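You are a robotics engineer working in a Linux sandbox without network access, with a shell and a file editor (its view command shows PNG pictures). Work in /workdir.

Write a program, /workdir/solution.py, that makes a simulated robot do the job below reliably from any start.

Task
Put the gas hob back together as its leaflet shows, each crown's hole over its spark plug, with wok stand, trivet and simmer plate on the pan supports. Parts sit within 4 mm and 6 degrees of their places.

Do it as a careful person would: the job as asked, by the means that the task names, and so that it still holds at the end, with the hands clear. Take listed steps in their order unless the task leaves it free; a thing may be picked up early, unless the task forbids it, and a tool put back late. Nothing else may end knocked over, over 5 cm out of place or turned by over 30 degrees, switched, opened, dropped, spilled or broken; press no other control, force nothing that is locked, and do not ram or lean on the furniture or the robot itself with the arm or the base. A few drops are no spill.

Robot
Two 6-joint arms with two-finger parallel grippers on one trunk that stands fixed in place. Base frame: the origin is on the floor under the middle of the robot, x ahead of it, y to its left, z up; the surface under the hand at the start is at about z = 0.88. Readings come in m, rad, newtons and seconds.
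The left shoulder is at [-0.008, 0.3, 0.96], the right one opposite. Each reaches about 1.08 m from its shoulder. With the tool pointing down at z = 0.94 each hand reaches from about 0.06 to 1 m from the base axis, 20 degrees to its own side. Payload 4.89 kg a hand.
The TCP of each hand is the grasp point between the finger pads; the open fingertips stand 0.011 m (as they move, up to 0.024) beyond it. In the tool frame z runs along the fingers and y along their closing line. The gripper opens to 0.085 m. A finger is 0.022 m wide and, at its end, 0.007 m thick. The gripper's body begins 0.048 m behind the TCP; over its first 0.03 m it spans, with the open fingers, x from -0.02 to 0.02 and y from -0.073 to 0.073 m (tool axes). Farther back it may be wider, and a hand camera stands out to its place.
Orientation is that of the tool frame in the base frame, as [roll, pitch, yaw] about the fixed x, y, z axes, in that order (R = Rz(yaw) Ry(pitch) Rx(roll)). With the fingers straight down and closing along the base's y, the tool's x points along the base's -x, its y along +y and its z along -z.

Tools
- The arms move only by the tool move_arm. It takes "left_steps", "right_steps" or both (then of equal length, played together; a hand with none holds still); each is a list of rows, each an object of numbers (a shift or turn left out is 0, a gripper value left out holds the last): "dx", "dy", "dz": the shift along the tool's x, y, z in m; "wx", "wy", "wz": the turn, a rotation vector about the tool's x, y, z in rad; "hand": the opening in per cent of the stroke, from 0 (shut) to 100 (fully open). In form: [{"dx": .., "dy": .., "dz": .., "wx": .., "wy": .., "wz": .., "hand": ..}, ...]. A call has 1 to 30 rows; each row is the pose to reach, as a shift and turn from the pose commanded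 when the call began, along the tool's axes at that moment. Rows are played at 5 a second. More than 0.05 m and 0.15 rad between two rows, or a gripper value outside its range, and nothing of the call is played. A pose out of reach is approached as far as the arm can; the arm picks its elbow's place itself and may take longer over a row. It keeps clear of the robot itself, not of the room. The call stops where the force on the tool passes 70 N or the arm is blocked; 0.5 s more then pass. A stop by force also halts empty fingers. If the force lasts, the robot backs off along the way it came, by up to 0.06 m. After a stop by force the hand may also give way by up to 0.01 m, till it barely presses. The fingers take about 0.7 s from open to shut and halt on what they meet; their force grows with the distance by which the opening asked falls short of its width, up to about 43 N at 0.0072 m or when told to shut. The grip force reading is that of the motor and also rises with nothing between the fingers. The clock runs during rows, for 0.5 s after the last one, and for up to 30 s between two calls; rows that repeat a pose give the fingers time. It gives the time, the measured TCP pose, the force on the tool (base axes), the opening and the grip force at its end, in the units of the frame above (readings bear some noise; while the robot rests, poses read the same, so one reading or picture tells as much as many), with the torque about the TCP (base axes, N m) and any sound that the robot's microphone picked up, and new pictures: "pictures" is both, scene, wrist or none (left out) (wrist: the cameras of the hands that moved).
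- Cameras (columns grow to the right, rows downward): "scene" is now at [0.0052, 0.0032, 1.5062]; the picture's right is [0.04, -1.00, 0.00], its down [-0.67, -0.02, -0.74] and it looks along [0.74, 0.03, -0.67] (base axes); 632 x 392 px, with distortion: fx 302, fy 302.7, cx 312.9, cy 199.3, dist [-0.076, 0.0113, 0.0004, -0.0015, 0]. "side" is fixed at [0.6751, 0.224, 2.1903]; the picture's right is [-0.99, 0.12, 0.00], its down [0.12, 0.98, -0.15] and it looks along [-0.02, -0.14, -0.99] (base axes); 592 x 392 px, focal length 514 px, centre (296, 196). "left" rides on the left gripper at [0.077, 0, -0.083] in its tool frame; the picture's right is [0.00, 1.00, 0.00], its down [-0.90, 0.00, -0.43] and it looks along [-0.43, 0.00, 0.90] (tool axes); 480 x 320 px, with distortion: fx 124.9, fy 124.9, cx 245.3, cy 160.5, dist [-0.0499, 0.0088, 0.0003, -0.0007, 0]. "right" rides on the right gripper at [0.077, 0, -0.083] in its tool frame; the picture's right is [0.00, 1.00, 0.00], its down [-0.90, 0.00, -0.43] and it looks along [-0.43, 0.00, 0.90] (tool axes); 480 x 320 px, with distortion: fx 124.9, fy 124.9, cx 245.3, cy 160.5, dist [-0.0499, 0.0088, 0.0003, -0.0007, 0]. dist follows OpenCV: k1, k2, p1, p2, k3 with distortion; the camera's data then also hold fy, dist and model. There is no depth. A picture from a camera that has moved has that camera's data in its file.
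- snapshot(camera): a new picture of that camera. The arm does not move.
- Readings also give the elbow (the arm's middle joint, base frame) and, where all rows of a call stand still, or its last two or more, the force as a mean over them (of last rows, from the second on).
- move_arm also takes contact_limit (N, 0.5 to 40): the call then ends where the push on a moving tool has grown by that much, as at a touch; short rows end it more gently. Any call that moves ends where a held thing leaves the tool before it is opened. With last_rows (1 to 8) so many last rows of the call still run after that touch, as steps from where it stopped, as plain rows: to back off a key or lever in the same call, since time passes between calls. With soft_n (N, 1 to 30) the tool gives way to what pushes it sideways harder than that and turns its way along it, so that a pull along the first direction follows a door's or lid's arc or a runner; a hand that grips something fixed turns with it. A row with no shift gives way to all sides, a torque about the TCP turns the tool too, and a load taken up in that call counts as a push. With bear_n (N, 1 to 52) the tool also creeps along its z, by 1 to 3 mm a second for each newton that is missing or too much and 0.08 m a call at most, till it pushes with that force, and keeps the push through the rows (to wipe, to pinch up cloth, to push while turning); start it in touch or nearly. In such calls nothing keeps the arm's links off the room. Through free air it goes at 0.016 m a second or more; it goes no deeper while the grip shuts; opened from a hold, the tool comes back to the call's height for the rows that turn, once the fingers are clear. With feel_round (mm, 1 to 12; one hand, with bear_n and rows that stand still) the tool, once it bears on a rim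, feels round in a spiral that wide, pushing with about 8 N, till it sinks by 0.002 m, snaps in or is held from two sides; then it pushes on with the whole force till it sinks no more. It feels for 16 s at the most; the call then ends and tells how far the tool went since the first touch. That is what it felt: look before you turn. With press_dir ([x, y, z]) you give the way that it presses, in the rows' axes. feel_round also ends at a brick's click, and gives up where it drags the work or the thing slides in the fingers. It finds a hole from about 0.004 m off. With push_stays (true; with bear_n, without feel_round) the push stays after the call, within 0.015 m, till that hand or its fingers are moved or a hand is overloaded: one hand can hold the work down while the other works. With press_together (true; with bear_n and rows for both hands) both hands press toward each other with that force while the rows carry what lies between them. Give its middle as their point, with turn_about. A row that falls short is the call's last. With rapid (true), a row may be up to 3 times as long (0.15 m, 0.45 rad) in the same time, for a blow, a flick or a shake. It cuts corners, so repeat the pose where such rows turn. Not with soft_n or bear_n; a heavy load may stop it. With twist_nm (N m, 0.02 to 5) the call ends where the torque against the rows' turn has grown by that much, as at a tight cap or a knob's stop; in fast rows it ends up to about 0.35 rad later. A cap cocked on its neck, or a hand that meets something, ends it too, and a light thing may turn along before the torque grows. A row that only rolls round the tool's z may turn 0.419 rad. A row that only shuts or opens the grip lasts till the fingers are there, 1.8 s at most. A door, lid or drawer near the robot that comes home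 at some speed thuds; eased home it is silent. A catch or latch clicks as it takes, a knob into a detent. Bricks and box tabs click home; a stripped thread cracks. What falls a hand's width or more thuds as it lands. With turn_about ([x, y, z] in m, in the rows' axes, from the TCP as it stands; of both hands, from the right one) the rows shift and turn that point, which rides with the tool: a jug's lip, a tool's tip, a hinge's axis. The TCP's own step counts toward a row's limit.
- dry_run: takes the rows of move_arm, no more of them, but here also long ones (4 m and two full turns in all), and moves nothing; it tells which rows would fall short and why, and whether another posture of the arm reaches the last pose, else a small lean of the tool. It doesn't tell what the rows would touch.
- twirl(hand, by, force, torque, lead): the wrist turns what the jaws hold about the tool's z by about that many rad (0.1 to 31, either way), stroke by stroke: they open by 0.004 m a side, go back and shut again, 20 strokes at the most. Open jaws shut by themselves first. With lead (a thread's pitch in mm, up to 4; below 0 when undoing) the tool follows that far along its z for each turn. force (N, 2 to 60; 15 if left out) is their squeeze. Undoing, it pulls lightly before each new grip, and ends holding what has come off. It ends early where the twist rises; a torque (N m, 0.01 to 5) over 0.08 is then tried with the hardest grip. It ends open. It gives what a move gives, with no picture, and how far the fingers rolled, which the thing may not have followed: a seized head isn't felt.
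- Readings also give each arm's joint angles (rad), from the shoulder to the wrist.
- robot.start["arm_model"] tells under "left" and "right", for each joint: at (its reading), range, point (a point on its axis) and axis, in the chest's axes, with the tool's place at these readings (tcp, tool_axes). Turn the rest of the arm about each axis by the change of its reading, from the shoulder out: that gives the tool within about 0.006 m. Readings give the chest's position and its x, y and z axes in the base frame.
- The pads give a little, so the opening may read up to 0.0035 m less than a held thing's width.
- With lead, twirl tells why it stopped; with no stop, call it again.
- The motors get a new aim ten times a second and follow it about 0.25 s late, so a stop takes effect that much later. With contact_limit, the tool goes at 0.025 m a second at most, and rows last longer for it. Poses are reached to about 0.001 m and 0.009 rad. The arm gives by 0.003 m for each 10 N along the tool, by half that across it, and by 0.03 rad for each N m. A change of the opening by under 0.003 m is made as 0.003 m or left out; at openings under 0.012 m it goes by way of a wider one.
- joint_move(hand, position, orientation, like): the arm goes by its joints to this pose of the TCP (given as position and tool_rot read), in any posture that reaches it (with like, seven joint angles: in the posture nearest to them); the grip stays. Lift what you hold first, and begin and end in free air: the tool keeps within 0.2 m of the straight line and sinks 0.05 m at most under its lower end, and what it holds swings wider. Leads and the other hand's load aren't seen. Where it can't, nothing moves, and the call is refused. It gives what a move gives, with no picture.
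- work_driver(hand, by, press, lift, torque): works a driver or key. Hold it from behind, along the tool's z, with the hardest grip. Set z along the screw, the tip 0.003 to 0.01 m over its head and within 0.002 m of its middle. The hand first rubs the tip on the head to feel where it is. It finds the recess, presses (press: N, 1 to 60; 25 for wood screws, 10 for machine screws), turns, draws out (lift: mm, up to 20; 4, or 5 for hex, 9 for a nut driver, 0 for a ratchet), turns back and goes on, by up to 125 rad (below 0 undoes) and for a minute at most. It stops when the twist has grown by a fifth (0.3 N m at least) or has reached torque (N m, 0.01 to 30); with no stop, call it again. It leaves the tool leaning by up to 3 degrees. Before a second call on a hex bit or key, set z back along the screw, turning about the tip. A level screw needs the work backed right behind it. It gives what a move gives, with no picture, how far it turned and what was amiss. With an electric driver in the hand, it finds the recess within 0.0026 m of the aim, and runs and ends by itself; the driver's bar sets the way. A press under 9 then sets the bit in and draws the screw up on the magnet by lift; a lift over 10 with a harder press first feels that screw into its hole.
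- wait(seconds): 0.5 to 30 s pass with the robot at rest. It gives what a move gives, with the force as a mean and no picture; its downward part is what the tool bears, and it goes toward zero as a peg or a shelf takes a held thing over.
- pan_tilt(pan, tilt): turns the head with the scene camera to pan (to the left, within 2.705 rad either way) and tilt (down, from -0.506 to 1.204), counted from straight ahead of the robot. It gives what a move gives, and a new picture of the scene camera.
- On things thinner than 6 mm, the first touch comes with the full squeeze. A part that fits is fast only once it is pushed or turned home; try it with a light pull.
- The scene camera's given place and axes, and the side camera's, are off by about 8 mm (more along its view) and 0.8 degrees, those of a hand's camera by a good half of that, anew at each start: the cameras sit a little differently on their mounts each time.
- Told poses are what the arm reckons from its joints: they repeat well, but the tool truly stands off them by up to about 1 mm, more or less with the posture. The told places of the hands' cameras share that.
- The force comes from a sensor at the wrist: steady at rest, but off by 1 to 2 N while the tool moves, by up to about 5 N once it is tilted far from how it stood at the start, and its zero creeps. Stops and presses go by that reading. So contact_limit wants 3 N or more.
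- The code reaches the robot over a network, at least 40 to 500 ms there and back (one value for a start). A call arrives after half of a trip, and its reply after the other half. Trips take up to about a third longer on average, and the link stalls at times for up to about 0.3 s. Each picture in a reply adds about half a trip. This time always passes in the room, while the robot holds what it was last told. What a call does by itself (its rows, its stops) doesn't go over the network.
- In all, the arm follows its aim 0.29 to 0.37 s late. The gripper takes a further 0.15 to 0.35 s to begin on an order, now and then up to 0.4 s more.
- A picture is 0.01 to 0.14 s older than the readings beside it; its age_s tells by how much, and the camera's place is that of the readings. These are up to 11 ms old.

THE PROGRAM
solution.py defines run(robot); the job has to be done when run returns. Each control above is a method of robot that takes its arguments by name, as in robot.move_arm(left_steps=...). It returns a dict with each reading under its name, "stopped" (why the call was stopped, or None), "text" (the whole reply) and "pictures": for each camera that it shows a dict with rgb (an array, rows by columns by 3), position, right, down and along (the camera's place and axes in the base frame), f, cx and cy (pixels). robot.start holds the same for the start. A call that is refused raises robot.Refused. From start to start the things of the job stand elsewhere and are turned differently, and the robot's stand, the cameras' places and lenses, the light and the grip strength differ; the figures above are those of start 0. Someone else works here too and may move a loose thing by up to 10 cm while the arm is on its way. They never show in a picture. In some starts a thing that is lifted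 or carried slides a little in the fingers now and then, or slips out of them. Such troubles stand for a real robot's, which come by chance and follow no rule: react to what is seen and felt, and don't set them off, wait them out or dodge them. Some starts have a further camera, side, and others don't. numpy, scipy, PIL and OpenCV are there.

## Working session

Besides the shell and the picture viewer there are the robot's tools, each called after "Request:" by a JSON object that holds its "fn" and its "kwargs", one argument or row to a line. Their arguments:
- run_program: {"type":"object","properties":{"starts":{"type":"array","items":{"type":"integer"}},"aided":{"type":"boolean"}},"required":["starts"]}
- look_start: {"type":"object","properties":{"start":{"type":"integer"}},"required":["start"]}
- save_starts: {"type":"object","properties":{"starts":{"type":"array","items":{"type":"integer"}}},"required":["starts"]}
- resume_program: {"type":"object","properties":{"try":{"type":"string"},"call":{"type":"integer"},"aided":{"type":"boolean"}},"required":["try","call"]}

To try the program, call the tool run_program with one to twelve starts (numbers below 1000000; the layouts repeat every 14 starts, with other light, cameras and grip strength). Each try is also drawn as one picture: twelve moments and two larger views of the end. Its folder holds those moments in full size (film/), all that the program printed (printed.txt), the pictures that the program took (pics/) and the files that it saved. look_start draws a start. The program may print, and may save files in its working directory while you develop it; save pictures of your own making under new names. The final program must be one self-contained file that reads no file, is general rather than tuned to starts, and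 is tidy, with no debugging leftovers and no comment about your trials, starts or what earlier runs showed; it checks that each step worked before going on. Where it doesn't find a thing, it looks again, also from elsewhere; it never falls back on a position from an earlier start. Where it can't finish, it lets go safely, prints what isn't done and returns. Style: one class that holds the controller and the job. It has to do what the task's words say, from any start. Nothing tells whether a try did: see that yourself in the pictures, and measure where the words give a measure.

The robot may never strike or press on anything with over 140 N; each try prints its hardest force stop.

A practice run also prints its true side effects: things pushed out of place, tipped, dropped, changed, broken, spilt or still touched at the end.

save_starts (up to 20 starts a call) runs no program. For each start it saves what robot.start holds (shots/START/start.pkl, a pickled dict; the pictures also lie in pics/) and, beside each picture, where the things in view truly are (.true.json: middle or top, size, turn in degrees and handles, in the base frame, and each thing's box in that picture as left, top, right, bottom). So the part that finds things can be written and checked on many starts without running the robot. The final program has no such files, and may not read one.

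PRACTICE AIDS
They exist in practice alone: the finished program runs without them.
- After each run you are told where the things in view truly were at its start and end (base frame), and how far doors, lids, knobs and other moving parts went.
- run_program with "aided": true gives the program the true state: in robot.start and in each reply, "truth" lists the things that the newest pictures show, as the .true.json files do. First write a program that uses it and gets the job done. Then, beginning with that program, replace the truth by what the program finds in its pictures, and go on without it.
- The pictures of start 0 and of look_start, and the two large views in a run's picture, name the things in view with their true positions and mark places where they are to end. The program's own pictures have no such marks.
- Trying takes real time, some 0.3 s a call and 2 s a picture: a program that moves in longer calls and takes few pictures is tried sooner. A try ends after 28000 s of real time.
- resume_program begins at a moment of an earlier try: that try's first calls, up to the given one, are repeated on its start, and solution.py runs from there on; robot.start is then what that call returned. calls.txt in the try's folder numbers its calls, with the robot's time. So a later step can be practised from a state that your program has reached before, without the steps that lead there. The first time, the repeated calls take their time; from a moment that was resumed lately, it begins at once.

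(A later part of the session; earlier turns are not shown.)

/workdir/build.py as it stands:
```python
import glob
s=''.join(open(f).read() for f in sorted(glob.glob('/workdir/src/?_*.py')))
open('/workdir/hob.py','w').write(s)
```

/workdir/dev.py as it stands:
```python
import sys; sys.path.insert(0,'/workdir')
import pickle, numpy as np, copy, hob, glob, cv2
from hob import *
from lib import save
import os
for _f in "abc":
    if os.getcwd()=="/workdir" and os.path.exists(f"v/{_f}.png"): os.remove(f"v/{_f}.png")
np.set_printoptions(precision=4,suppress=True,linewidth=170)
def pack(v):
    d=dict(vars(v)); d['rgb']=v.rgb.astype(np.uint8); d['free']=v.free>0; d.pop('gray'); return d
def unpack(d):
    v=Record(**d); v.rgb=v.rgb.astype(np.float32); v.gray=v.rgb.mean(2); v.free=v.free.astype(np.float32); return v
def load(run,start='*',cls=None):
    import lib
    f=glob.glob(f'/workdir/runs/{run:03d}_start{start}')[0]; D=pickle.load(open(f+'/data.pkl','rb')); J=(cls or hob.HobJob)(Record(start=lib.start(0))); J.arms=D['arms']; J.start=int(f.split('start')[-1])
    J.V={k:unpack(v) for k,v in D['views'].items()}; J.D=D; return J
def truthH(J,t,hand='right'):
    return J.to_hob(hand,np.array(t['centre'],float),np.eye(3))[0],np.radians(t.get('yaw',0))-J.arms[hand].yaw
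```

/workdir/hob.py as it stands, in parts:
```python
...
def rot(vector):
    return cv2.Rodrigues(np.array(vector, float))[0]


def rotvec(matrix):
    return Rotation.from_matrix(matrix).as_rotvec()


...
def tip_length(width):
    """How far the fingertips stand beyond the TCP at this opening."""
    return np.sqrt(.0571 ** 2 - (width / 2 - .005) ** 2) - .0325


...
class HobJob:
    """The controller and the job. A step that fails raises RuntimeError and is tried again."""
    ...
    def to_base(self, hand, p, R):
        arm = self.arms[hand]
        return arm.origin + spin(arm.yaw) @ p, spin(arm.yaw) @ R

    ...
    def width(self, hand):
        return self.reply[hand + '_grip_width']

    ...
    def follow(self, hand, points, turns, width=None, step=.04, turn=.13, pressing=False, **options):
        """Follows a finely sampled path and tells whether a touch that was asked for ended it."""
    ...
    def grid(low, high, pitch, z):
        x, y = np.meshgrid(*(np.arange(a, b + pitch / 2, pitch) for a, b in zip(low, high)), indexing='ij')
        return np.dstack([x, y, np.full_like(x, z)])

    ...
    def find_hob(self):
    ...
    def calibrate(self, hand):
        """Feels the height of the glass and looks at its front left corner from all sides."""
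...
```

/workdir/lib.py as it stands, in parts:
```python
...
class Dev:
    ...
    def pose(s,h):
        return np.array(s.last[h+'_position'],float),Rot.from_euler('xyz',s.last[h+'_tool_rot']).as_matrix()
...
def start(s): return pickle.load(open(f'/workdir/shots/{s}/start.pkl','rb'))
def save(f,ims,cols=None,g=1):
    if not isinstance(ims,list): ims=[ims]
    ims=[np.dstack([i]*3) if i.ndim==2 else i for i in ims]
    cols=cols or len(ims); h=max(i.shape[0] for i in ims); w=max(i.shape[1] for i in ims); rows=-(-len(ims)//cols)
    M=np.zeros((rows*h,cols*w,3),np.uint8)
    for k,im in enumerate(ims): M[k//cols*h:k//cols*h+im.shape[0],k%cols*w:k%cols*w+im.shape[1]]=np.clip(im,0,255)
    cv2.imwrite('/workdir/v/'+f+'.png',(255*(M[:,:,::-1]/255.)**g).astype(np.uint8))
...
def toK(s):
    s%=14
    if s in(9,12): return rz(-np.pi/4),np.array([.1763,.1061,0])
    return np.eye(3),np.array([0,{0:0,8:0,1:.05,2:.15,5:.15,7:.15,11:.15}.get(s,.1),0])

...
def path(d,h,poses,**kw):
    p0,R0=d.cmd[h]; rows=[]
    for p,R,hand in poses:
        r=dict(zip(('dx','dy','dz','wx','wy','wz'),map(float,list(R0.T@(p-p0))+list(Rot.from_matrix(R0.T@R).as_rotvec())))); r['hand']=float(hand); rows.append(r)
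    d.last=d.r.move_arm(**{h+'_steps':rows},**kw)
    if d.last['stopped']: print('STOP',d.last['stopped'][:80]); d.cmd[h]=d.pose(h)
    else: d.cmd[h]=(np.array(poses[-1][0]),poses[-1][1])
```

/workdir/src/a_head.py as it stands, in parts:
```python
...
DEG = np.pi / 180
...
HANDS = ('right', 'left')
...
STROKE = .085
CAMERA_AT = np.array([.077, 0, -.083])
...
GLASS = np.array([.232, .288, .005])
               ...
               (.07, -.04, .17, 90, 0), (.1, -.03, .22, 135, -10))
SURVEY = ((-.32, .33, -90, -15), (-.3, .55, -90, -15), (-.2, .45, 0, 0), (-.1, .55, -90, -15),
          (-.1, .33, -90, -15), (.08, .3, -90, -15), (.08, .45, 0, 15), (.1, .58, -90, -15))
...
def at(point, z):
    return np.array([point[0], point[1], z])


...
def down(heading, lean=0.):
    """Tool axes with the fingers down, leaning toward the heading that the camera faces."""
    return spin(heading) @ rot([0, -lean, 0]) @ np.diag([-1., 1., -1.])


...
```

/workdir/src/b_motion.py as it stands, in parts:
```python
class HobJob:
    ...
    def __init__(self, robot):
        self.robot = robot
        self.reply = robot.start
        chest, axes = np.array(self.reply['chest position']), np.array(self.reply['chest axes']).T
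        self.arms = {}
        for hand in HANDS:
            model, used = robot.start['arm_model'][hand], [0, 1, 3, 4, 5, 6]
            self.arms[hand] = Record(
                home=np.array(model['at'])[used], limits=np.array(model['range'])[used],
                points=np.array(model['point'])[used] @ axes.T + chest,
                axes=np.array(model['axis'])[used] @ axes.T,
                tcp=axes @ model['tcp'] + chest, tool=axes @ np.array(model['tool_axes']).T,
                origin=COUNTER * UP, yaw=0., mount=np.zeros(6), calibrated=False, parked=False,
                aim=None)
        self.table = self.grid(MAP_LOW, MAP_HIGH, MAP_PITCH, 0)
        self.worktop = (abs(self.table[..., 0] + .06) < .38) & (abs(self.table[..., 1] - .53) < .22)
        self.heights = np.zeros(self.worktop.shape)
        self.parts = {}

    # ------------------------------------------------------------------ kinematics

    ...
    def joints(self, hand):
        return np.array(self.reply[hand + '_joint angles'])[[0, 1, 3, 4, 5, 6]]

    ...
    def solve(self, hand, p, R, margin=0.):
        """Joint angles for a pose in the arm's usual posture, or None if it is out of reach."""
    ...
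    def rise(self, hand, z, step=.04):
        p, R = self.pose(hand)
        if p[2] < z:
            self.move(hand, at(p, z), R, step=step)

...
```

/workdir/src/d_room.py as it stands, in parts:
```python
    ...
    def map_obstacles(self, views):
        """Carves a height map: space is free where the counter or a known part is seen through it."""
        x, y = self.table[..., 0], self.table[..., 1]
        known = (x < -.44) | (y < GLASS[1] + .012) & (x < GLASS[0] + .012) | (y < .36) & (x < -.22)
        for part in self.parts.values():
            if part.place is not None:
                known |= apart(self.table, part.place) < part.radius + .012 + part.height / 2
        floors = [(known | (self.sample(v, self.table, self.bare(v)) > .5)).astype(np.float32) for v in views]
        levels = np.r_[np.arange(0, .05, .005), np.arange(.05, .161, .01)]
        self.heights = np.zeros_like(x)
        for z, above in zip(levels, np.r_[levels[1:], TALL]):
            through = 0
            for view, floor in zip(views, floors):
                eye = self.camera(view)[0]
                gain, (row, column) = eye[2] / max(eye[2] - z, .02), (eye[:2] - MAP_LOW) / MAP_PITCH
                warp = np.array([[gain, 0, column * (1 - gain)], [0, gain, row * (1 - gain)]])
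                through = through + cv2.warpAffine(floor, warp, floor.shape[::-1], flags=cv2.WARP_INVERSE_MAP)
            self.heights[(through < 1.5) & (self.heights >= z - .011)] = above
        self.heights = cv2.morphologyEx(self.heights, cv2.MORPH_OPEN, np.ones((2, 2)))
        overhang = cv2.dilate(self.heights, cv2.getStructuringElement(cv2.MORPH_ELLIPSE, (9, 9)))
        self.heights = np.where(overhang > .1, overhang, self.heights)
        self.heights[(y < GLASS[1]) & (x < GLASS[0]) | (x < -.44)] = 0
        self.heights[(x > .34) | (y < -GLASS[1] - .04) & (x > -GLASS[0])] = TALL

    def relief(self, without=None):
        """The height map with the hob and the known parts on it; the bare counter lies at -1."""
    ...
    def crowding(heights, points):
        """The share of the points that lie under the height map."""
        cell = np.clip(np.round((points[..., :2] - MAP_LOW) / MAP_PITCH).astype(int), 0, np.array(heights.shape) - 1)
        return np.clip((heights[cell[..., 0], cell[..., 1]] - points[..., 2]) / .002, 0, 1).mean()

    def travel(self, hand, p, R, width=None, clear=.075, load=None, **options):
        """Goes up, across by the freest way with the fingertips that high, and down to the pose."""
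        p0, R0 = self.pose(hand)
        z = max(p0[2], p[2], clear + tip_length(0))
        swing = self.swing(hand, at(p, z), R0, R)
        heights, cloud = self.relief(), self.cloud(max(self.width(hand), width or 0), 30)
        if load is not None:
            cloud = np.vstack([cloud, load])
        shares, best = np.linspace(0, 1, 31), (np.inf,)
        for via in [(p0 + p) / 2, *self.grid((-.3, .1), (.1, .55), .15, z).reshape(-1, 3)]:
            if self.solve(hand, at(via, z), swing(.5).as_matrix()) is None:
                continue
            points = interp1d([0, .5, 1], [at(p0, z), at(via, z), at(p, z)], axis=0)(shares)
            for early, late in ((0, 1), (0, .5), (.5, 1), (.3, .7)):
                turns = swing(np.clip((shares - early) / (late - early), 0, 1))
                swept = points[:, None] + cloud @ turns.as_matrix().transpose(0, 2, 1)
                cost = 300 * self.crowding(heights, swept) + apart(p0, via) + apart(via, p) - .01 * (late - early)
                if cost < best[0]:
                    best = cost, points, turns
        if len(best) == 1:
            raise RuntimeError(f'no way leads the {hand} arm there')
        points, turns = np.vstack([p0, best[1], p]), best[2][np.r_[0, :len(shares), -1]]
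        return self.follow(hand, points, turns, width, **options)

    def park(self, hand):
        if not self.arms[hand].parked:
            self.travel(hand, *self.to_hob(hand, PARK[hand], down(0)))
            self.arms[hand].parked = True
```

View /workdir/v/a.png

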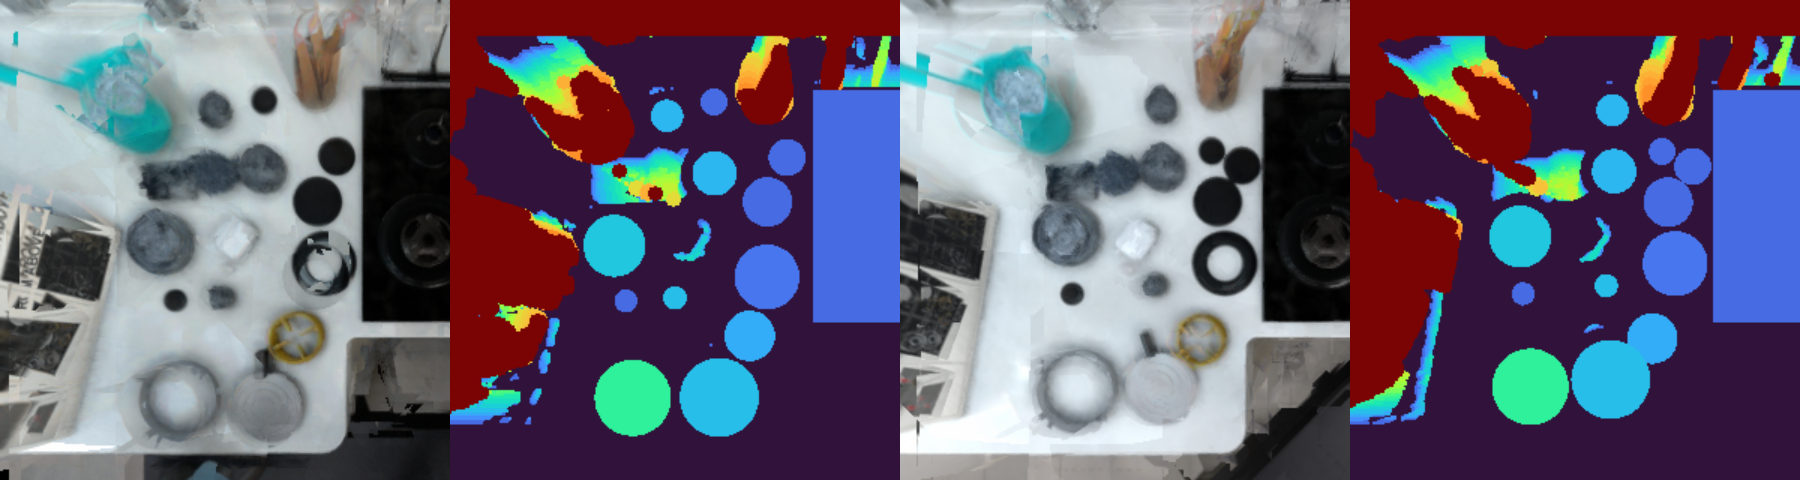

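```bash
cd /workdir && python - <<'E'
s=open('/workdir/src/d_room.py').read()
a=s.index("        self.heights = cv2.morphologyEx"); b=s.index("        self.heights[(y < GLASS[1])")
s=s[:a]+'''        disc = cv2.getStructuringElement(cv2.MORPH_ELLIPSE, (9, 9))
        bulk = cv2.dilate(cv2.morphologyEx(self.heights, cv2.MORPH_OPEN, disc), disc)
        self.heights = np.where(bulk > .1, bulk, np.minimum(self.heights, .045))
'''+s[b:]
s+='''    def freest(self, hand, poses, width, without=None):
        """The cost and the index of the reachable pose that keeps the hand clearest of things."""
        heights, cloud = self.relief(without), self.cloud(width, 300)
        roll, best = self.joints(hand)[5], (np.inf, None)
        costs = [self.crowding(heights, p + cloud @ R.T) for p, R in poses]
        for k in np.argsort(costs):
            q = self.solve(hand, *poses[k], .1) if costs[k] < best[0] else None
            if q is not None:
                best = min(best, (costs[k] + 2e-4 * abs(q[5] - roll), k))
        return best

    def look_down(self, hand, eye, leans=(0, 15), headings=np.arange(-180, 180, 15)):
        """Takes a picture with the hand's camera at the eye; None if the arm cannot get it there."""
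        for lean in leans:
            poses = [(eye - R @ CAMERA_AT, R) for R in (down(a * DEG, lean * DEG) for a in headings)]
            cost, k = self.freest(hand, poses, STROKE)
            if cost < .003:
                self.travel(hand, *poses[k], STROKE, clear=.06, pictures='wrist')
                return self.view(hand)
        return None

    def use(self, hand):
        """Gets the other arm out of the way, and this one calibrated."""
        for other in HANDS:
            if other != hand:
                self.park(other)
        if not self.arms[hand].calibrated:
            self.travel(hand, np.array([-.25, .3, .25]), down(0))
            self.surveyed += self.calibrate(hand)

'''
open('/workdir/src/d_room.py','w').write(s)
s=open('/workdir/src/b_motion.py').read()
s=s.replace("        self.parts = {}\n","        self.parts = {}\n        self.surveyed = []\n")
open('/workdir/src/b_motion.py','w').write(s)
s=open('/workdir/src/a_head.py').read()
a=s.index("SURVEY ="); b=s.index("MAP_LOW")
s=s[:a]+"SURVEY = ((-.13, .42), (-.33, .42), (-.33, .65), (-.1, .68), (.13, .62), (.15, .42))\n"+s[b:]
open('/workdir/src/a_head.py','w').write(s)
E
python build.py; cat > solution.py <<'E'
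import sys,os; sys.path.insert(0,'/workdir')
from dev import *
class D(HobJob):
    V={}; T={}; tag='x'
    def view(s,name):
        v=super().view(name); v.truth={t['name']:t for t in s.reply['truth'] if 'size' in t}; s.T.update(v.truth); s.V[f'{s.tag}{len(s.V):03d}']=pack(v); return v
    def fit_glass(s,h,V):
        e=super().fit_glass(h,V); a=s.arms[h]; print(h,len(V),round(e,3),a.origin,np.degrees(a.yaw).round(2),a.mount); return e
def run(robot):
    J=D(robot)
    try:
        J.tag='start'; J.find_hob()
        h='left' if J.solve('left',np.array([0,.45,.1]),down(0),.1) is not None else 'right'
        J.tag='cal'; J.use(h); J.tag='sur'; J.rise(h,.29)
        for x,y in SURVEY:
            v=J.look_down(h,np.array([x,y,.4]),(-15,0,15),(-90,-150,90,0))
            if v is None: print('no station',x,y)
            else: J.surveyed.append(v)
        names=[n for n in J.T if any(k in n for k in('crown','cap','burner ring','trivet','stand','simmer'))]
        for n in names: t=J.T[n]; J.parts[n]=Record(place=at(truthH(J,t,h)[0],0),radius=t['size'][0]/2,height=t['size'][2])
        J.map_obstacles(J.surveyed)
        for n in names:
            if 'cap' in n and 'small' not in n: continue
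            P=J.parts[n]; c=at(truthH(J,J.T[n],h)[0],0); J.tag=n+'_'; z=max(.135,P.height+.03+1.7*P.radius)
            for off in ((0,0),(-.04,.03),(.0,-.05))[:1 if 'cap' in n or 'ring' in n else 3]:
                if J.look_down(h,c+[*off,z]) is None: print('no view',n,off)
            poses=[(at(c,P.height+.025),down(a*DEG)) for a in range(-180,180,15)]; cost,k=J.freest(h,poses,STROKE,P)
            if k is None: print('unreachable',n); continue
            J.travel(h,*poses[k],pictures='wrist'); J.view(h)
        J.tag='bwok'; J.look_down(h,np.array([-.0751,.1633,.14]))
        J.tag='bmedium'; J.look_down(h,np.array([.1258,.1505,.14]))
        print(J.reply['time'])
    finally:
        pickle.dump(dict(arms=J.arms,views=J.V,heights=J.heights),open('data.pkl','wb'))
E
```

```text
(no output)
```

Request:
{"fn": "run_program", "kwargs": {
  "starts": [14,15,17,19,26,36],
  "aided": true
}}

```text
start 14: the program crashed; ended at 60 s after 20 calls; force stops 0; side effects: none; picture: runs/033_start14/film.png
truly, at the start (base frame, m): medium burner crown middle [0.909, 0.172, 0.889], turned 86.0 degrees; medium burner cap middle [0.809, -0.062, 0.882], turned -90.0 degrees; wok burner crown middle [0.665, 0.255, 0.891], turned -98.0 degrees; wok centre cap middle [0.613, 0.06, 0.882], turned -90.0 degrees; wok burner ring middle [0.615, -0.028, 0.883], turned -90.0 degrees; large burner crown middle [0.795, 0.093, 0.889], turned -153.0 degrees; large burner cap middle [0.738, -0.013, 0.882], turned -90.0 degrees; small burner crown middle [0.536, 0.148, 0.89], turned -10.0 degrees; small burner cap middle [0.839, -0.002, 0.882], turned -90.0 degrees; left pan support middle [1.031, -0.28, 1.077], turned -89.0 degrees; right pan support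 middle [1.031, -0.561, 1.078], turned -90.0 degrees; wok stand middle [0.4, 0.252, 0.901], turned -77.0 degrees; brass trivet middle [0.454, 0.015, 0.888], turned -93.0 degrees; simmer plate middle [0.364, 0.103, 0.89], turned 133.0 degrees; hob leaflet middle [0.52, 0.463, 1.014], turned -6.0 degrees; soap bar middle [0.66, 0.143, 0.893], turned -36.0 degrees
truly, at the end (base frame, m): medium burner crown middle [0.909, 0.172, 0.889], turned 86.0 degrees; medium burner cap middle [0.809, -0.062, 0.882], turned -90.0 degrees; wok burner crown middle [0.665, 0.255, 0.891], turned -98.0 degrees; wok centre cap middle [0.613, 0.06, 0.882], turned -90.0 degrees; wok burner ring middle [0.615, -0.028, 0.883], turned -90.0 degrees; large burner crown middle [0.795, 0.093, 0.889], turned -153.0 degrees; large burner cap middle [0.738, -0.013, 0.882], turned -90.0 degrees; small burner crown middle [0.536, 0.148, 0.89], turned -10.0 degrees; small burner cap middle [0.839, -0.002, 0.882], turned -90.0 degrees; left pan support middle [1.031, -0.28, 1.077], turned -89.0 degrees; right pan support middle [1.031, -0.561, 1.078], turned -90.0 degrees; wok stand middle [0.4, 0.252, 0.901], turned -77.0 degrees; brass trivet middle [0.454, 0.015, 0.888], turned -93.0 degrees; simmer plate middle [0.364, 0.103, 0.89], turned 133.0 degrees; steel wool scourer middle [0.786, 0.182, 0.896]; large burner knob middle [0.533, -0.57, 0.896], turned to 0.0 degrees (shut 0.0, open 270.0)
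truly, parts that move: large burner knob turns from 0 (shut) to 270 (open) degrees: 0 at the start, 0 to 0 on the way, 0 at the end; small burner knob turns from 0 (shut) to 270 (open) degrees: 0 at the start, 0 to 0 on the way, 0 at the end; medium burner knob turns from 0 (shut) to 270 (open) degrees: 0 at the start, 0 to 0 on the way, 0 at the end; wok burner knob turns from 0 (shut) to 270 (open) degrees: 0 at the start, 0 to 0 on the way, 0 at the end
left 7 0.098 [ 0.7296 -0.3906  0.8813] -0.1 [-0.001   0.0019 -0.0037  0.0056  0.0006 -0.0013]
no station 0.15 0.42
Traceback (most recent call last):
  File "solution.py", line 26, in run
    if J.look_down(h,c+[*off,z]) is None: print('no view',n,off)
       ~~~~~~~~~~~^^^^^^^^^^^^^^
  File "/workdir/hob.py", line 527, in look_down
    self.travel(hand, *poses[k], STROKE, clear=.06, pictures='wrist')
    ~~~~~~~~~~~^^^^^^^^^^^^^^^^^^^^^^^^^^^^^^^^^^^^^^^^^^^^^^^^^^^^^^
  File "/workdir/hob.py", line 485, in travel
    swing = self.swing(hand, at(p, z), R0, R)
  File "/workdir/hob.py", line 189, in swing
    raise RuntimeError(f'a pose is out of reach of the {hand} arm')
RuntimeError: a pose is out of reach of the left arm

start 15: the program crashed; ended at 61 s after 20 calls; force stops 0; side effects: none; picture: runs/033_start15/film.png
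truly, at the start (base frame, m): medium burner crown middle [0.914, 0.178, 0.889], turned 154.0 degrees; medium burner cap middle [0.809, -0.012, 0.882], turned -90.0 degrees; wok burner crown middle [0.672, 0.297, 0.891], turned -90.0 degrees; wok centre cap middle [0.518, 0.272, 0.882], turned 19.0 degrees; wok burner ring middle [0.589, 0.048, 0.883], turned 83.0 degrees; large burner crown middle [0.795, 0.144, 0.889], turned -153.0 degrees; large burner cap middle [0.738, 0.037, 0.882], turned -90.0 degrees; small burner crown middle [0.559, 0.171, 0.89], turned -27.0 degrees; small burner cap middle [0.839, 0.048, 0.882], turned -90.0 degrees; left pan support middle [1.031, -0.23, 1.077], turned -89.0 degrees; right pan support middle [1.031, -0.51, 1.078], turned -90.0 degrees; wok stand middle [0.352, 0.309, 0.901], turned -84.0 degrees; brass trivet middle [0.44, 0.048, 0.888], turned -90.0 degrees; simmer plate middle [0.359, 0.129, 0.89], turned 142.0 degrees; hood fan switch middle [0.614, -0.276, 1.609], slid to 0.0 (shut 0.0, open 0.028)
truly, at the end (base frame, m): medium burner crown middle [0.914, 0.178, 0.889], turned 154.0 degrees; medium burner cap middle [0.809, -0.012, 0.882], turned -90.0 degrees; wok burner crown middle [0.672, 0.297, 0.891], turned -90.0 degrees; wok centre cap middle [0.518, 0.272, 0.882], turned 19.0 degrees; wok burner ring middle [0.589, 0.048, 0.883], turned 83.0 degrees; large burner crown middle [0.795, 0.144, 0.889], turned -153.0 degrees; large burner cap middle [0.738, 0.037, 0.882], turned -90.0 degrees; small burner crown middle [0.559, 0.171, 0.89], turned -27.0 degrees; small burner cap middle [0.839, 0.048, 0.882], turned -90.0 degrees; left pan support middle [1.031, -0.23, 1.077], turned -89.0 degrees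; right pan support middle [1.031, -0.51, 1.078], turned -90.0 degrees; wok stand middle [0.352, 0.309, 0.901], turned -84.0 degrees; brass trivet middle [0.44, 0.048, 0.888], turned -90.0 degrees; simmer plate middle [0.359, 0.129, 0.89], turned 142.0 degrees; steel wool scourer middle [0.786, 0.232, 0.896]; large burner knob middle [0.533, -0.52, 0.896], turned to 0.0 degrees (shut 0.0, open 270.0)
truly, parts that move: hood fan switch slides from 0 (shut) to 28 (open) mm: 0 at the start, 0 to 0 on the way, 0 at the end; large burner knob turns from 0 (shut) to 270 (open) degrees: 0 at the start, 0 to 0 on the way, 0 at the end; small burner knob turns from 0 (shut) to 270 (open) degrees: 0 at the start, 0 to 0 on the way, 0 at the end; medium burner knob turns from 0 (shut) to 270 (open) degrees: 0 at the start, 0 to 0 on the way, 0 at the end; wok burner knob turns from 0 (shut) to 270 (open) degrees: 0 at the start, 0 to 0 on the way, 0 at the end
left 7 0.095 [ 0.731  -0.3398  0.8807] 0.04 [ 0.003   0.0056  0.0004 -0.0008 -0.0016 -0.0017]
no station 0.15 0.42
Traceback (most recent call last):
  File "solution.py", line 26, in run
    if J.look_down(h,c+[*off,z]) is None: print('no view',n,off)
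       ~~~~~~~~~~~^^^^^^^^^^^^^^
  File "/workdir/hob.py", line 527, in look_down
    self.travel(hand, *poses[k], STROKE, clear=.06, pictures='wrist')
    ~~~~~~~~~~~^^^^^^^^^^^^^^^^^^^^^^^^^^^^^^^^^^^^^^^^^^^^^^^^^^^^^^
  File "/workdir/hob.py", line 485, in travel
    swing = self.swing(hand, at(p, z), R0, R)
  File "/workdir/hob.py", line 189, in swing
    raise RuntimeError(f'a pose is out of reach of the {hand} arm')
RuntimeError: a pose is out of reach of the left arm

start 17: the program crashed; ended at 57 s after 20 calls; force stops 0; side effects: none; picture: runs/033_start17/film.png
truly, at the start (base frame, m): medium burner crown middle [0.918, 0.2, 0.889], turned -25.0 degrees; medium burner cap middle [0.809, 0.038, 0.882], turned -90.0 degrees; wok burner crown middle [0.577, 0.379, 0.891], turned -72.0 degrees; wok centre cap middle [0.574, 0.165, 0.882], turned -90.0 degrees; wok burner ring middle [0.577, 0.077, 0.883], turned -90.0 degrees; large burner crown middle [0.795, 0.193, 0.889], turned -153.0 degrees; large burner cap middle [0.722, 0.067, 0.882], turned -90.0 degrees; small burner crown middle [0.552, 0.238, 0.89], turned 2.0 degrees; small burner cap middle [0.839, 0.098, 0.882], turned -90.0 degrees; left pan support middle [1.031, -0.18, 1.077], turned -89.0 degrees; right pan support middle [1.031, -0.461, 1.078], turned -90.0 degrees; wok stand middle [0.361, 0.353, 0.901], turned -81.0 degrees; brass trivet middle [0.436, 0.096, 0.888], turned -91.0 degrees; simmer plate middle [0.351, 0.171, 0.89], turned 131.0 degrees; medium burner knob middle [0.533, -0.29, 0.896], turned to 0.0 degrees (shut 0.0, open 270.0); soap bar middle [0.66, 0.243, 0.893], turned -36.0 degrees
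truly, at the end (base frame, m): medium burner crown middle [0.918, 0.2, 0.889], turned -25.0 degrees; medium burner cap middle [0.809, 0.038, 0.882], turned -90.0 degrees; wok burner crown middle [0.577, 0.379, 0.891], turned -72.0 degrees; wok centre cap middle [0.574, 0.165, 0.882], turned -90.0 degrees; wok burner ring middle [0.577, 0.077, 0.883], turned -90.0 degrees; large burner crown middle [0.795, 0.193, 0.889], turned -153.0 degrees; large burner cap middle [0.722, 0.067, 0.882], turned -90.0 degrees; small burner crown middle [0.552, 0.238, 0.89], turned 2.0 degrees; small burner cap middle [0.839, 0.098, 0.882], turned -90.0 degrees; left pan support middle [1.031, -0.18, 1.077], turned -89.0 degrees; right pan support middle [1.031, -0.461, 1.078], turned -90.0 degrees; wok stand middle [0.361, 0.353, 0.901], turned -81.0 degrees; brass trivet middle [0.436, 0.096, 0.888], turned -91.0 degrees; simmer plate middle [0.351, 0.171, 0.89], turned 131.0 degrees; steel wool scourer middle [0.786, 0.282, 0.896]; scouring sponge middle [0.774, 0.376, 0.89]
truly, parts that move: medium burner knob turns from 0 (shut) to 270 (open) degrees: 0 at the start, 0 to 0 on the way, 0 at the end; large burner knob turns from 0 (shut) to 270 (open) degrees: 0 at the start, 0 to 0 on the way, 0 at the end; small burner knob turns from 0 (shut) to 270 (open) degrees: 0 at the start, 0 to 0 on the way, 0 at the end; wok burner knob turns from 0 (shut) to 270 (open) degrees: 0 at the start, 0 to 0 on the way, 0 at the end
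left 7 0.092 [ 0.7307 -0.2897  0.8806] 0.11 [-0.0022 -0.0014 -0.0007  0.01    0.0006 -0.0032]
no station 0.15 0.42
Traceback (most recent call last):
  File "solution.py", line 26, in run
    if J.look_down(h,c+[*off,z]) is None: print('no view',n,off)
       ~~~~~~~~~~~^^^^^^^^^^^^^^
  File "/workdir/hob.py", line 527, in look_down
    self.travel(hand, *poses[k], STROKE, clear=.06, pictures='wrist')
    ~~~~~~~~~~~^^^^^^^^^^^^^^^^^^^^^^^^^^^^^^^^^^^^^^^^^^^^^^^^^^^^^^
  File "/workdir/hob.py", line 485, in travel
    swing = self.swing(hand, at(p, z), R0, R)
  File "/workdir/hob.py", line 189, in swing
    raise RuntimeError(f'a pose is out of reach of the {hand} arm')
RuntimeError: a pose is out of reach of the left arm

start 19: the program crashed; ended at 67 s after 21 calls; force stops 0; side effects: none; picture: runs/033_start19/film.png
truly, at the start (base frame, m): medium burner crown middle [0.918, 0.26, 0.889], turned 97.0 degrees; medium burner cap middle [0.809, 0.088, 0.882], turned -90.0 degrees; wok burner crown middle [0.651, 0.408, 0.891], turned -82.0 degrees; wok centre cap middle [0.613, 0.21, 0.882], turned -90.0 degrees; wok burner ring middle [0.615, 0.122, 0.883], turned -90.0 degrees; large burner crown middle [0.795, 0.243, 0.889], turned -153.0 degrees; large burner cap middle [0.738, 0.137, 0.882], turned -90.0 degrees; small burner crown middle [0.545, 0.292, 0.89], turned -4.0 degrees; small burner cap middle [0.839, 0.148, 0.882], turned -90.0 degrees; left pan support middle [1.031, -0.13, 1.077], turned -89.0 degrees; right pan support middle [1.031, -0.411, 1.078], turned -90.0 degrees; wok stand middle [0.477, 0.415, 0.901], turned -88.0 degrees; brass trivet middle [0.46, 0.176, 0.888], turned -78.0 degrees; simmer plate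 middle [0.367, 0.281, 0.89], turned 146.0 degrees; medium burner knob middle [0.533, -0.24, 0.896], turned to 0.0 degrees (shut 0.0, open 270.0); hood fan switch middle [0.614, -0.176, 1.609], slid to 0.0 (shut 0.0, open 0.028)
truly, at the end (base frame, m): medium burner crown middle [0.918, 0.26, 0.889], turned 97.0 degrees; medium burner cap middle [0.809, 0.088, 0.882], turned -90.0 degrees; wok burner crown middle [0.651, 0.408, 0.891], turned -82.0 degrees; wok centre cap middle [0.613, 0.21, 0.882], turned -90.0 degrees; wok burner ring middle [0.615, 0.122, 0.883], turned -90.0 degrees; large burner crown middle [0.795, 0.243, 0.889], turned -153.0 degrees; large burner cap middle [0.738, 0.137, 0.882], turned -90.0 degrees; small burner crown middle [0.545, 0.292, 0.89], turned -4.0 degrees; small burner cap middle [0.839, 0.148, 0.882], turned -90.0 degrees; left pan support middle [1.031, -0.13, 1.077], turned -89.0 degrees; right pan support middle [1.031, -0.411, 1.078], turned -90.0 degrees; wok stand middle [0.477, 0.415, 0.901], turned -88.0 degrees; brass trivet middle [0.46, 0.176, 0.888], turned -78.0 degrees; simmer plate middle [0.367, 0.281, 0.89], turned 146.0 degrees; beech spoon middle [0.979, 0.121, 1.015], turned -148.0 degrees; old wooden spoon middle [0.967, 0.112, 1.007], turned -155.0 degrees
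truly, parts that move: medium burner knob turns from 0 (shut) to 270 (open) degrees: 0 at the start, 0 to 0 on the way, 0 at the end; hood fan switch slides from 0 (shut) to 28 (open) mm: 0 at the start, 0 to 0 on the way, 0 at the end; large burner knob turns from 0 (shut) to 270 (open) degrees: 0 at the start, 0 to 0 on the way, 0 at the end; small burner knob turns from 0 (shut) to 270 (open) degrees: 0 at the start, 0 to 0 on the way, 0 at the end; wok burner knob turns from 0 (shut) to 270 (open) degrees: 0 at the start, 0 to 0 on the way, 0 at the end
left 7 0.092 [ 0.7308 -0.2401  0.8802] 0.1 [-0.0028 -0.0037  0.0003 -0.      0.0049 -0.0026]
Traceback (most recent call last):
  File "solution.py", line 26, in run
    if J.look_down(h,c+[*off,z]) is None: print('no view',n,off)
       ~~~~~~~~~~~^^^^^^^^^^^^^^
  File "/workdir/hob.py", line 527, in look_down
    self.travel(hand, *poses[k], STROKE, clear=.06, pictures='wrist')
    ~~~~~~~~~~~^^^^^^^^^^^^^^^^^^^^^^^^^^^^^^^^^^^^^^^^^^^^^^^^^^^^^^
  File "/workdir/hob.py", line 485, in travel
    swing = self.swing(hand, at(p, z), R0, R)
  File "/workdir/hob.py", line 189, in swing
    raise RuntimeError(f'a pose is out of reach of the {hand} arm')
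RuntimeError: a pose is out of reach of the left arm

start 26: the program crashed; ended at 70 s after 22 calls; force stops 0; side effects: none; picture: runs/033_start26/film.png
truly, at the start (base frame, m): medium burner crown middle [0.921, -0.469, 0.889], turned -113.0 degrees; medium burner cap middle [0.705, -0.51, 0.882], turned -135.0 degrees; wok burner crown middle [0.827, -0.195, 0.891], turned -135.0 degrees; wok centre cap middle [0.744, -0.087, 0.882], turned 145.0 degrees; wok burner ring middle [0.592, -0.348, 0.883], turned -135.0 degrees; large burner crown middle [0.805, -0.39, 0.889], turned 162.0 degrees; large burner cap middle [0.689, -0.425, 0.882], turned -135.0 degrees; small burner crown middle [0.671, -0.176, 0.89], turned -30.0 degrees; small burner cap middle [0.769, -0.488, 0.882], turned -135.0 degrees; left pan support middle [0.709, -0.821, 1.077], turned -134.0 degrees; right pan support middle [0.51, -1.019, 1.078], turned -135.0 degrees; wok stand middle [0.638, 0.007, 0.901], turned -132.0 degrees; brass trivet middle [0.528, -0.208, 0.888], turned -129.0 degrees; simmer plate middle [0.511, -0.095, 0.89], turned 87.0 degrees; hood fan switch middle [0.38, -0.558, 1.609], slid to 0.0 (shut 0.0, open 0.028); hood light switch middle [0.31, -0.629, 1.609], slid to 0.0 (shut 0.0, open 0.028)
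truly, at the end (base frame, m): medium burner crown middle [0.921, -0.469, 0.889], turned -113.0 degrees; medium burner cap middle [0.705, -0.51, 0.882], turned -135.0 degrees; wok burner crown middle [0.827, -0.195, 0.891], turned -135.0 degrees; wok centre cap middle [0.744, -0.087, 0.882], turned 145.0 degrees; wok burner ring middle [0.592, -0.348, 0.883], turned -135.0 degrees; large burner crown middle [0.805, -0.39, 0.889], turned 162.0 degrees; large burner cap middle [0.689, -0.425, 0.882], turned -135.0 degrees; small burner crown middle [0.671, -0.176, 0.89], turned -30.0 degrees; small burner cap middle [0.769, -0.488, 0.882], turned -135.0 degrees; left pan support middle [0.709, -0.821, 1.077], turned -134.0 degrees; right pan support middle [0.51, -1.019, 1.078], turned -135.0 degrees; wok stand middle [0.638, 0.007, 0.901], turned -132.0 degrees; brass trivet middle [0.528, -0.208, 0.888], turned -129.0 degrees; simmer plate middle [0.511, -0.095, 0.89], turned 87.0 degrees; beech spoon middle [0.849, -0.607, 1.015], turned 168.0 degrees; old wooden spoon middle [0.834, -0.605, 1.007], turned 160.0 degrees
truly, parts that move: hood fan switch slides from 0 (shut) to 28 (open) mm: 0 at the start, 0 to 0 on the way, 0 at the end; hood light switch slides from 0 (shut) to 28 (open) mm: 0 at the start, 0 to 0 on the way, 0 at the end; medium burner knob turns from 0 (shut) to 270 (open) degrees: 0 at the start, 0 to 0 on the way, 0 at the end; wok burner knob turns from 0 (shut) to 270 (open) degrees: 0 at the start, 0 to 0 on the way, 0 at the end
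right 7 0.095 [ 0.4181 -0.6861  0.8806] -44.92 [ 0.0049  0.0034  0.0011 -0.003  -0.0021  0.0013]
Traceback (most recent call last):
  File "solution.py", line 26, in run
    if J.look_down(h,c+[*off,z]) is None: print('no view',n,off)
       ~~~~~~~~~~~^^^^^^^^^^^^^^
  File "/workdir/hob.py", line 527, in look_down
    self.travel(hand, *poses[k], STROKE, clear=.06, pictures='wrist')
    ~~~~~~~~~~~^^^^^^^^^^^^^^^^^^^^^^^^^^^^^^^^^^^^^^^^^^^^^^^^^^^^^^
  File "/workdir/hob.py", line 485, in travel
    swing = self.swing(hand, at(p, z), R0, R)
  File "/workdir/hob.py", line 189, in swing
    raise RuntimeError(f'a pose is out of reach of the {hand} arm')
RuntimeError: a pose is out of reach of the right arm

start 36: the program crashed; ended at 57 s after 20 calls; force stops 0; side effects: none; picture: runs/033_start36/film.png
truly, at the start (base frame, m): medium burner crown middle [0.921, 0.173, 0.889], turned 114.0 degrees; medium burner cap middle [0.809, -0.062, 0.882], turned -90.0 degrees; wok burner crown middle [0.673, 0.247, 0.891], turned -90.0 degrees; wok centre cap middle [0.541, 0.272, 0.882], turned -73.0 degrees; wok burner ring middle [0.608, -0.02, 0.883], turned -92.0 degrees; large burner crown middle [0.808, 0.095, 0.889], turned -162.0 degrees; large burner cap middle [0.738, -0.013, 0.882], turned -90.0 degrees; small burner crown middle [0.531, 0.151, 0.89], turned 0.0 degrees; small burner cap middle [0.839, -0.002, 0.882], turned -90.0 degrees; left pan support middle [1.031, -0.28, 1.077], turned -89.0 degrees; right pan support middle [1.031, -0.561, 1.078], turned -90.0 degrees; wok stand middle [0.406, 0.244, 0.901], turned -92.0 degrees; brass trivet middle [0.44, 0.002, 0.888], turned -91.0 degrees; simmer plate middle [0.369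, 0.091, 0.89], turned 134.0 degrees; hob leaflet middle [0.509, 0.485, 1.014], turned -7.0 degrees; soap bar middle [0.66, 0.143, 0.893], turned -36.0 degrees
truly, at the end (base frame, m): medium burner crown middle [0.921, 0.173, 0.889], turned 114.0 degrees; medium burner cap middle [0.809, -0.062, 0.882], turned -90.0 degrees; wok burner crown middle [0.673, 0.247, 0.891], turned -90.0 degrees; wok centre cap middle [0.541, 0.272, 0.882], turned -73.0 degrees; wok burner ring middle [0.608, -0.02, 0.883], turned -92.0 degrees; large burner crown middle [0.808, 0.095, 0.889], turned -162.0 degrees; large burner cap middle [0.738, -0.013, 0.882], turned -90.0 degrees; small burner crown middle [0.531, 0.151, 0.89], turned 0.0 degrees; small burner cap middle [0.839, -0.002, 0.882], turned -90.0 degrees; left pan support middle [1.031, -0.28, 1.077], turned -89.0 degrees; right pan support middle [1.031, -0.561, 1.078], turned -90.0 degrees; wok stand middle [0.406, 0.244, 0.901], turned -92.0 degrees; brass trivet middle [0.44, 0.002, 0.888], turned -91.0 degrees; simmer plate middle [0.369, 0.091, 0.89], turned 134.0 degrees; steel wool scourer middle [0.786, 0.182, 0.896]; large burner knob middle [0.533, -0.57, 0.896], turned to 0.0 degrees (shut 0.0, open 270.0)
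truly, parts that move: large burner knob turns from 0 (shut) to 270 (open) degrees: 0 at the start, 0 to 0 on the way, 0 at the end; small burner knob turns from 0 (shut) to 270 (open) degrees: 0 at the start, 0 to 0 on the way, 0 at the end; medium burner knob turns from 0 (shut) to 270 (open) degrees: 0 at the start, 0 to 0 on the way, 0 at the end; wok burner knob turns from 0 (shut) to 270 (open) degrees: 0 at the start, 0 to 0 on the way, 0 at the end
left 7 0.107 [ 0.7308 -0.39    0.881 ] 0.0 [ 0.0063  0.0005 -0.002   0.01   -0.0008 -0.0075]
no station 0.15 0.42
Traceback (most recent call last):
  File "solution.py", line 26, in run
    if J.look_down(h,c+[*off,z]) is None: print('no view',n,off)
       ~~~~~~~~~~~^^^^^^^^^^^^^^
  File "/workdir/hob.py", line 527, in look_down
    self.travel(hand, *poses[k], STROKE, clear=.06, pictures='wrist')
    ~~~~~~~~~~~^^^^^^^^^^^^^^^^^^^^^^^^^^^^^^^^^^^^^^^^^^^^^^^^^^^^^^
  File "/workdir/hob.py", line 485, in travel
    swing = self.swing(hand, at(p, z), R0, R)
  File "/workdir/hob.py", line 189, in swing
    raise RuntimeError(f'a pose is out of reach of the {hand} arm')
RuntimeError: a pose is out of reach of the left arm
```

```bash
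cd /workdir; ls -la --time-style=full-iso runs/033_start*/data.pkl | cut -c30-; python - <<'E'
s=open('/workdir/src/d_room.py').read()
a=s.index("    def travel(self"); b=s.index("    def park(self")
s=s[:a]+'''    def travel(self, hand, p, R, width=None, clear=.075, load=None, **options):
        """Goes up, across by the freest way with the fingertips that high, and down to the pose."""
        p0, R0 = self.pose(hand)
        first, last = (at(end, max(end[2], clear + tip_length(0))) for end in (p0, p))
        swing = self.swing(hand, p, R0, R)
        heights, cloud = self.relief(), self.cloud(max(self.width(hand), width or 0), 30)
        if load is not None:
            cloud = np.vstack([cloud, load])
        shares, routes = np.linspace(0, 1, 31), []
        vias = [(first + last) / 2, at(first, last[2]), at(last, first[2])]
        vias += list(self.grid((-.3, -.05), (.1, .55), .15, max(first[2], last[2])).reshape(-1, 3))
        for via in vias:
            points = interp1d([0, .5, 1], [first, via, last], axis=0)(shares)
            length = np.linalg.norm([first - via, via - last], axis=1).sum()
            for early, late in ((0, 1), (0, .5), (.5, 1), (.3, .7)):
                turns = swing(np.clip((shares - early) / (late - early), 0, 1))
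                swept = points[:, None] + cloud @ turns.as_matrix().transpose(0, 2, 1)
                routes.append((300 * self.crowding(heights, swept) + length - .01 * (late - early), points, turns))
        for _, points, turns in sorted(routes, key=lambda route: route[0]):
            if all(self.solve(hand, points[k], turns[k].as_matrix()) is not None for k in (15, 8, 22)):
                return self.follow(hand, np.vstack([p0, points, p]), turns[np.r_[0, :31, 30]], width, **options)
        raise RuntimeError(f'no way leads the {hand} arm there')

'''+s[b:]
s=s.replace("q = self.solve(hand, *poses[k], .1) if","q = self.reach(hand, *poses[k]) if")
s=s.replace("    def freest(self",'''    def reach(self, hand, p, R):
        """Joint angles for a pose that the arm can take with ease, coming from above; else None."""
        q = self.solve(hand, p, R, .1)
        return q if q is not None and (p[2] > .12 or self.solve(hand, at(p, .12), R, .1) is not None) else None

    def freest(self''')
open('/workdir/src/d_room.py','w').write(s)
E
python build.py
cat > mock.py <<'E'
"""kinematic stand-in: checks reach, row limits, link heights"""
from dev import *
import lib
class Bot:
    class Refused(Exception): pass
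    def __init__(s,n): s.start=lib.start(n%14); s.r=dict(s.start); s.J=HobJob(s); s.n=0; s.t=0; s.low=9; s.log=[]
    def move_arm(s,**kw):
        h='left' if 'left_steps' in kw else 'right'; J=s.J; J.reply=s.r; p0,R0=J.pose(h); rows=kw[h+'_steps']; assert 1<=len(rows)<=30
        pp,Rp=p0,R0; s.r=r=dict(s.r); q0=J.joints(h)
        for x in rows:
            p=p0+R0@[x.get(k,0) for k in('dx','dy','dz')]; R=R0@rot([x.get(k,0) for k in('wx','wy','wz')])
            assert np.linalg.norm(p-pp)<.0501 and np.linalg.norm(rotvec(Rp.T@R))<.1501,('row',np.linalg.norm(p-pp),np.linalg.norm(rotvec(Rp.T@R)))
            q=J.solve(h,p,R)
            if q is None: print('  UNREACH',h,p,R[:,2]); q=q0
            if abs(q-q0).max()>.6: print('  JUMP',h,p,q-q0)
            q0=q; pp,Rp=p,R; s.log.append((h,p,R,q))
            if 'hand' in x: r[h+'_grip_width']=x['hand']*.00085
        pb,Rb=J.to_base(h,p,R); r[h+'_position']=pb; r[h+'_tool_rot']=Rotation.from_matrix(Rb).as_euler('xyz'); r[h+'_joint angles']=np.insert(q,2,0)
        r['stopped']=None; s.n+=1; s.t+=len(rows)*.2+.8; r['time']=s.t; return r
def frame(J,n):
    R,t=lib.toK(n)
    for a in J.arms.values(): a.origin=R@[.7305,-.39,.88]+t; a.yaw=np.arctan2(R[1,0],R[0,0])
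E
cat > t6.py <<'E'
from mock import *
import time
for n in (14,19,26):
    O=load(33,n); J=HobJob(Bot(n)); frame(J,n); J.heights=O.D['heights']; J.view=lambda h:1; h='left' if n!=26 else 'right'; T={}
    for v in O.V.values(): T.update(v.truth)
    names=[k for k in T if any(x in k for x in('crown','cap','burner ring','trivet','stand','simmer'))]
    for k in names: t=T[k]; J.parts[k]=Record(place=at(truthH(J,t,h)[0],0),radius=t['size'][0]/2,height=t['size'][2])
    t=time.time()
    for k in names:
        P=J.parts[k]; c=P.place; z=max(.135,P.height+.03+1.7*P.radius)
        for off in ((0,0),(-.04,.03),(.0,-.05)):
            if J.look_down(h,c+[*off,z]) is None: print('no view',k,off)
    print(n,time.time()-t,J.robot.t,J.robot.n)
    H=J.relief(); im=cv2.applyColorMap((255*np.sqrt(np.clip(H,0,.3)/.3)).astype(np.uint8),cv2.COLORMAP_TURBO)[::-1,::-1,::-1]
    globals().setdefault('ims',[]).append(cv2.resize(np.ascontiguousarray(im[80:400,30:330]),None,fx=1.5,fy=1.5))
save('a',ims)
E
python t6.py
```

```text
9844 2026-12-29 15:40:15.148988710 +0000 runs/033_start14/data.pkl
9692 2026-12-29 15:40:16.376988762 +0000 runs/033_start15/data.pkl
9984 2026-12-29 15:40:13.228988629 +0000 runs/033_start17/data.pkl
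7141 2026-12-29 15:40:22.340989014 +0000 runs/033_start19/data.pkl
7428 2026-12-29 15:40:38.996989716 +0000 runs/033_start26/data.pkl
9844 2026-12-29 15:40:29.301103416 +0000 runs/033_start36/data.pkl
14 13.883940935134888 80.39999999999998 36
no view medium burner crown (0.0, -0.05)
19 10.768451929092407 82.99999999999999 35
no view medium burner crown (0.0, -0.05)
26 10.593912839889526 85.99999999999997 36
```

View /workdir/v/a.png

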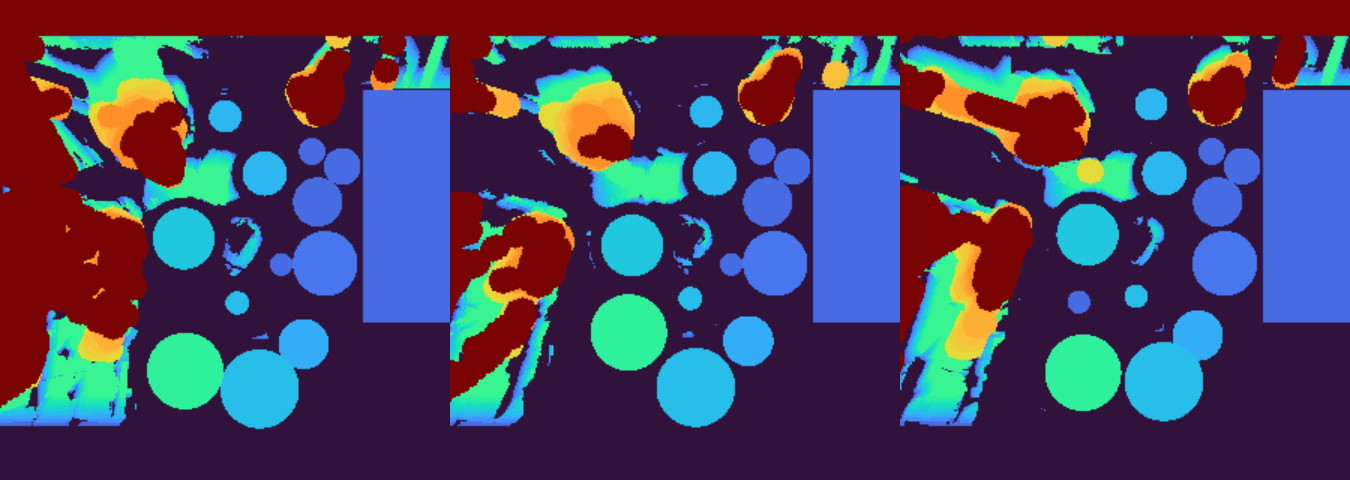

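```bash
cd /workdir && python - <<'E'
s=open('/workdir/src/d_room.py').read()
s=s.replace("known = (x < -.44) | (y < GLASS[1] + .012) & (x < GLASS[0] + .012) | (y < .36) & (x < -.22)","aisle = (x < -.44) & (y < .76) | (x < -.22) & (y < .36) | (x < GLASS[0] + .012) & (y < GLASS[1] + .012)\n        known = aisle.copy()")
s=s.replace("""        bulk = cv2.dilate(cv2.morphologyEx(self.heights, cv2.MORPH_OPEN, disc), disc)
        self.heights = np.where(bulk > .1, bulk, np.minimum(self.heights, .045))
        self.heights[(y < GLASS[1]) & (x < GLASS[0]) | (x < -.44)] = 0
""","""        bulk = cv2.morphologyEx(self.heights, cv2.MORPH_OPEN, disc)
        tall = cv2.dilate(bulk, disc)
        self.heights = np.where(tall > .11, tall, np.minimum(self.heights, np.clip(bulk, .03, .06)))
        self.heights[aisle] = 0
""")
open('/workdir/src/d_room.py','w').write(s)
E
python build.py
```

```text
(no output)
```

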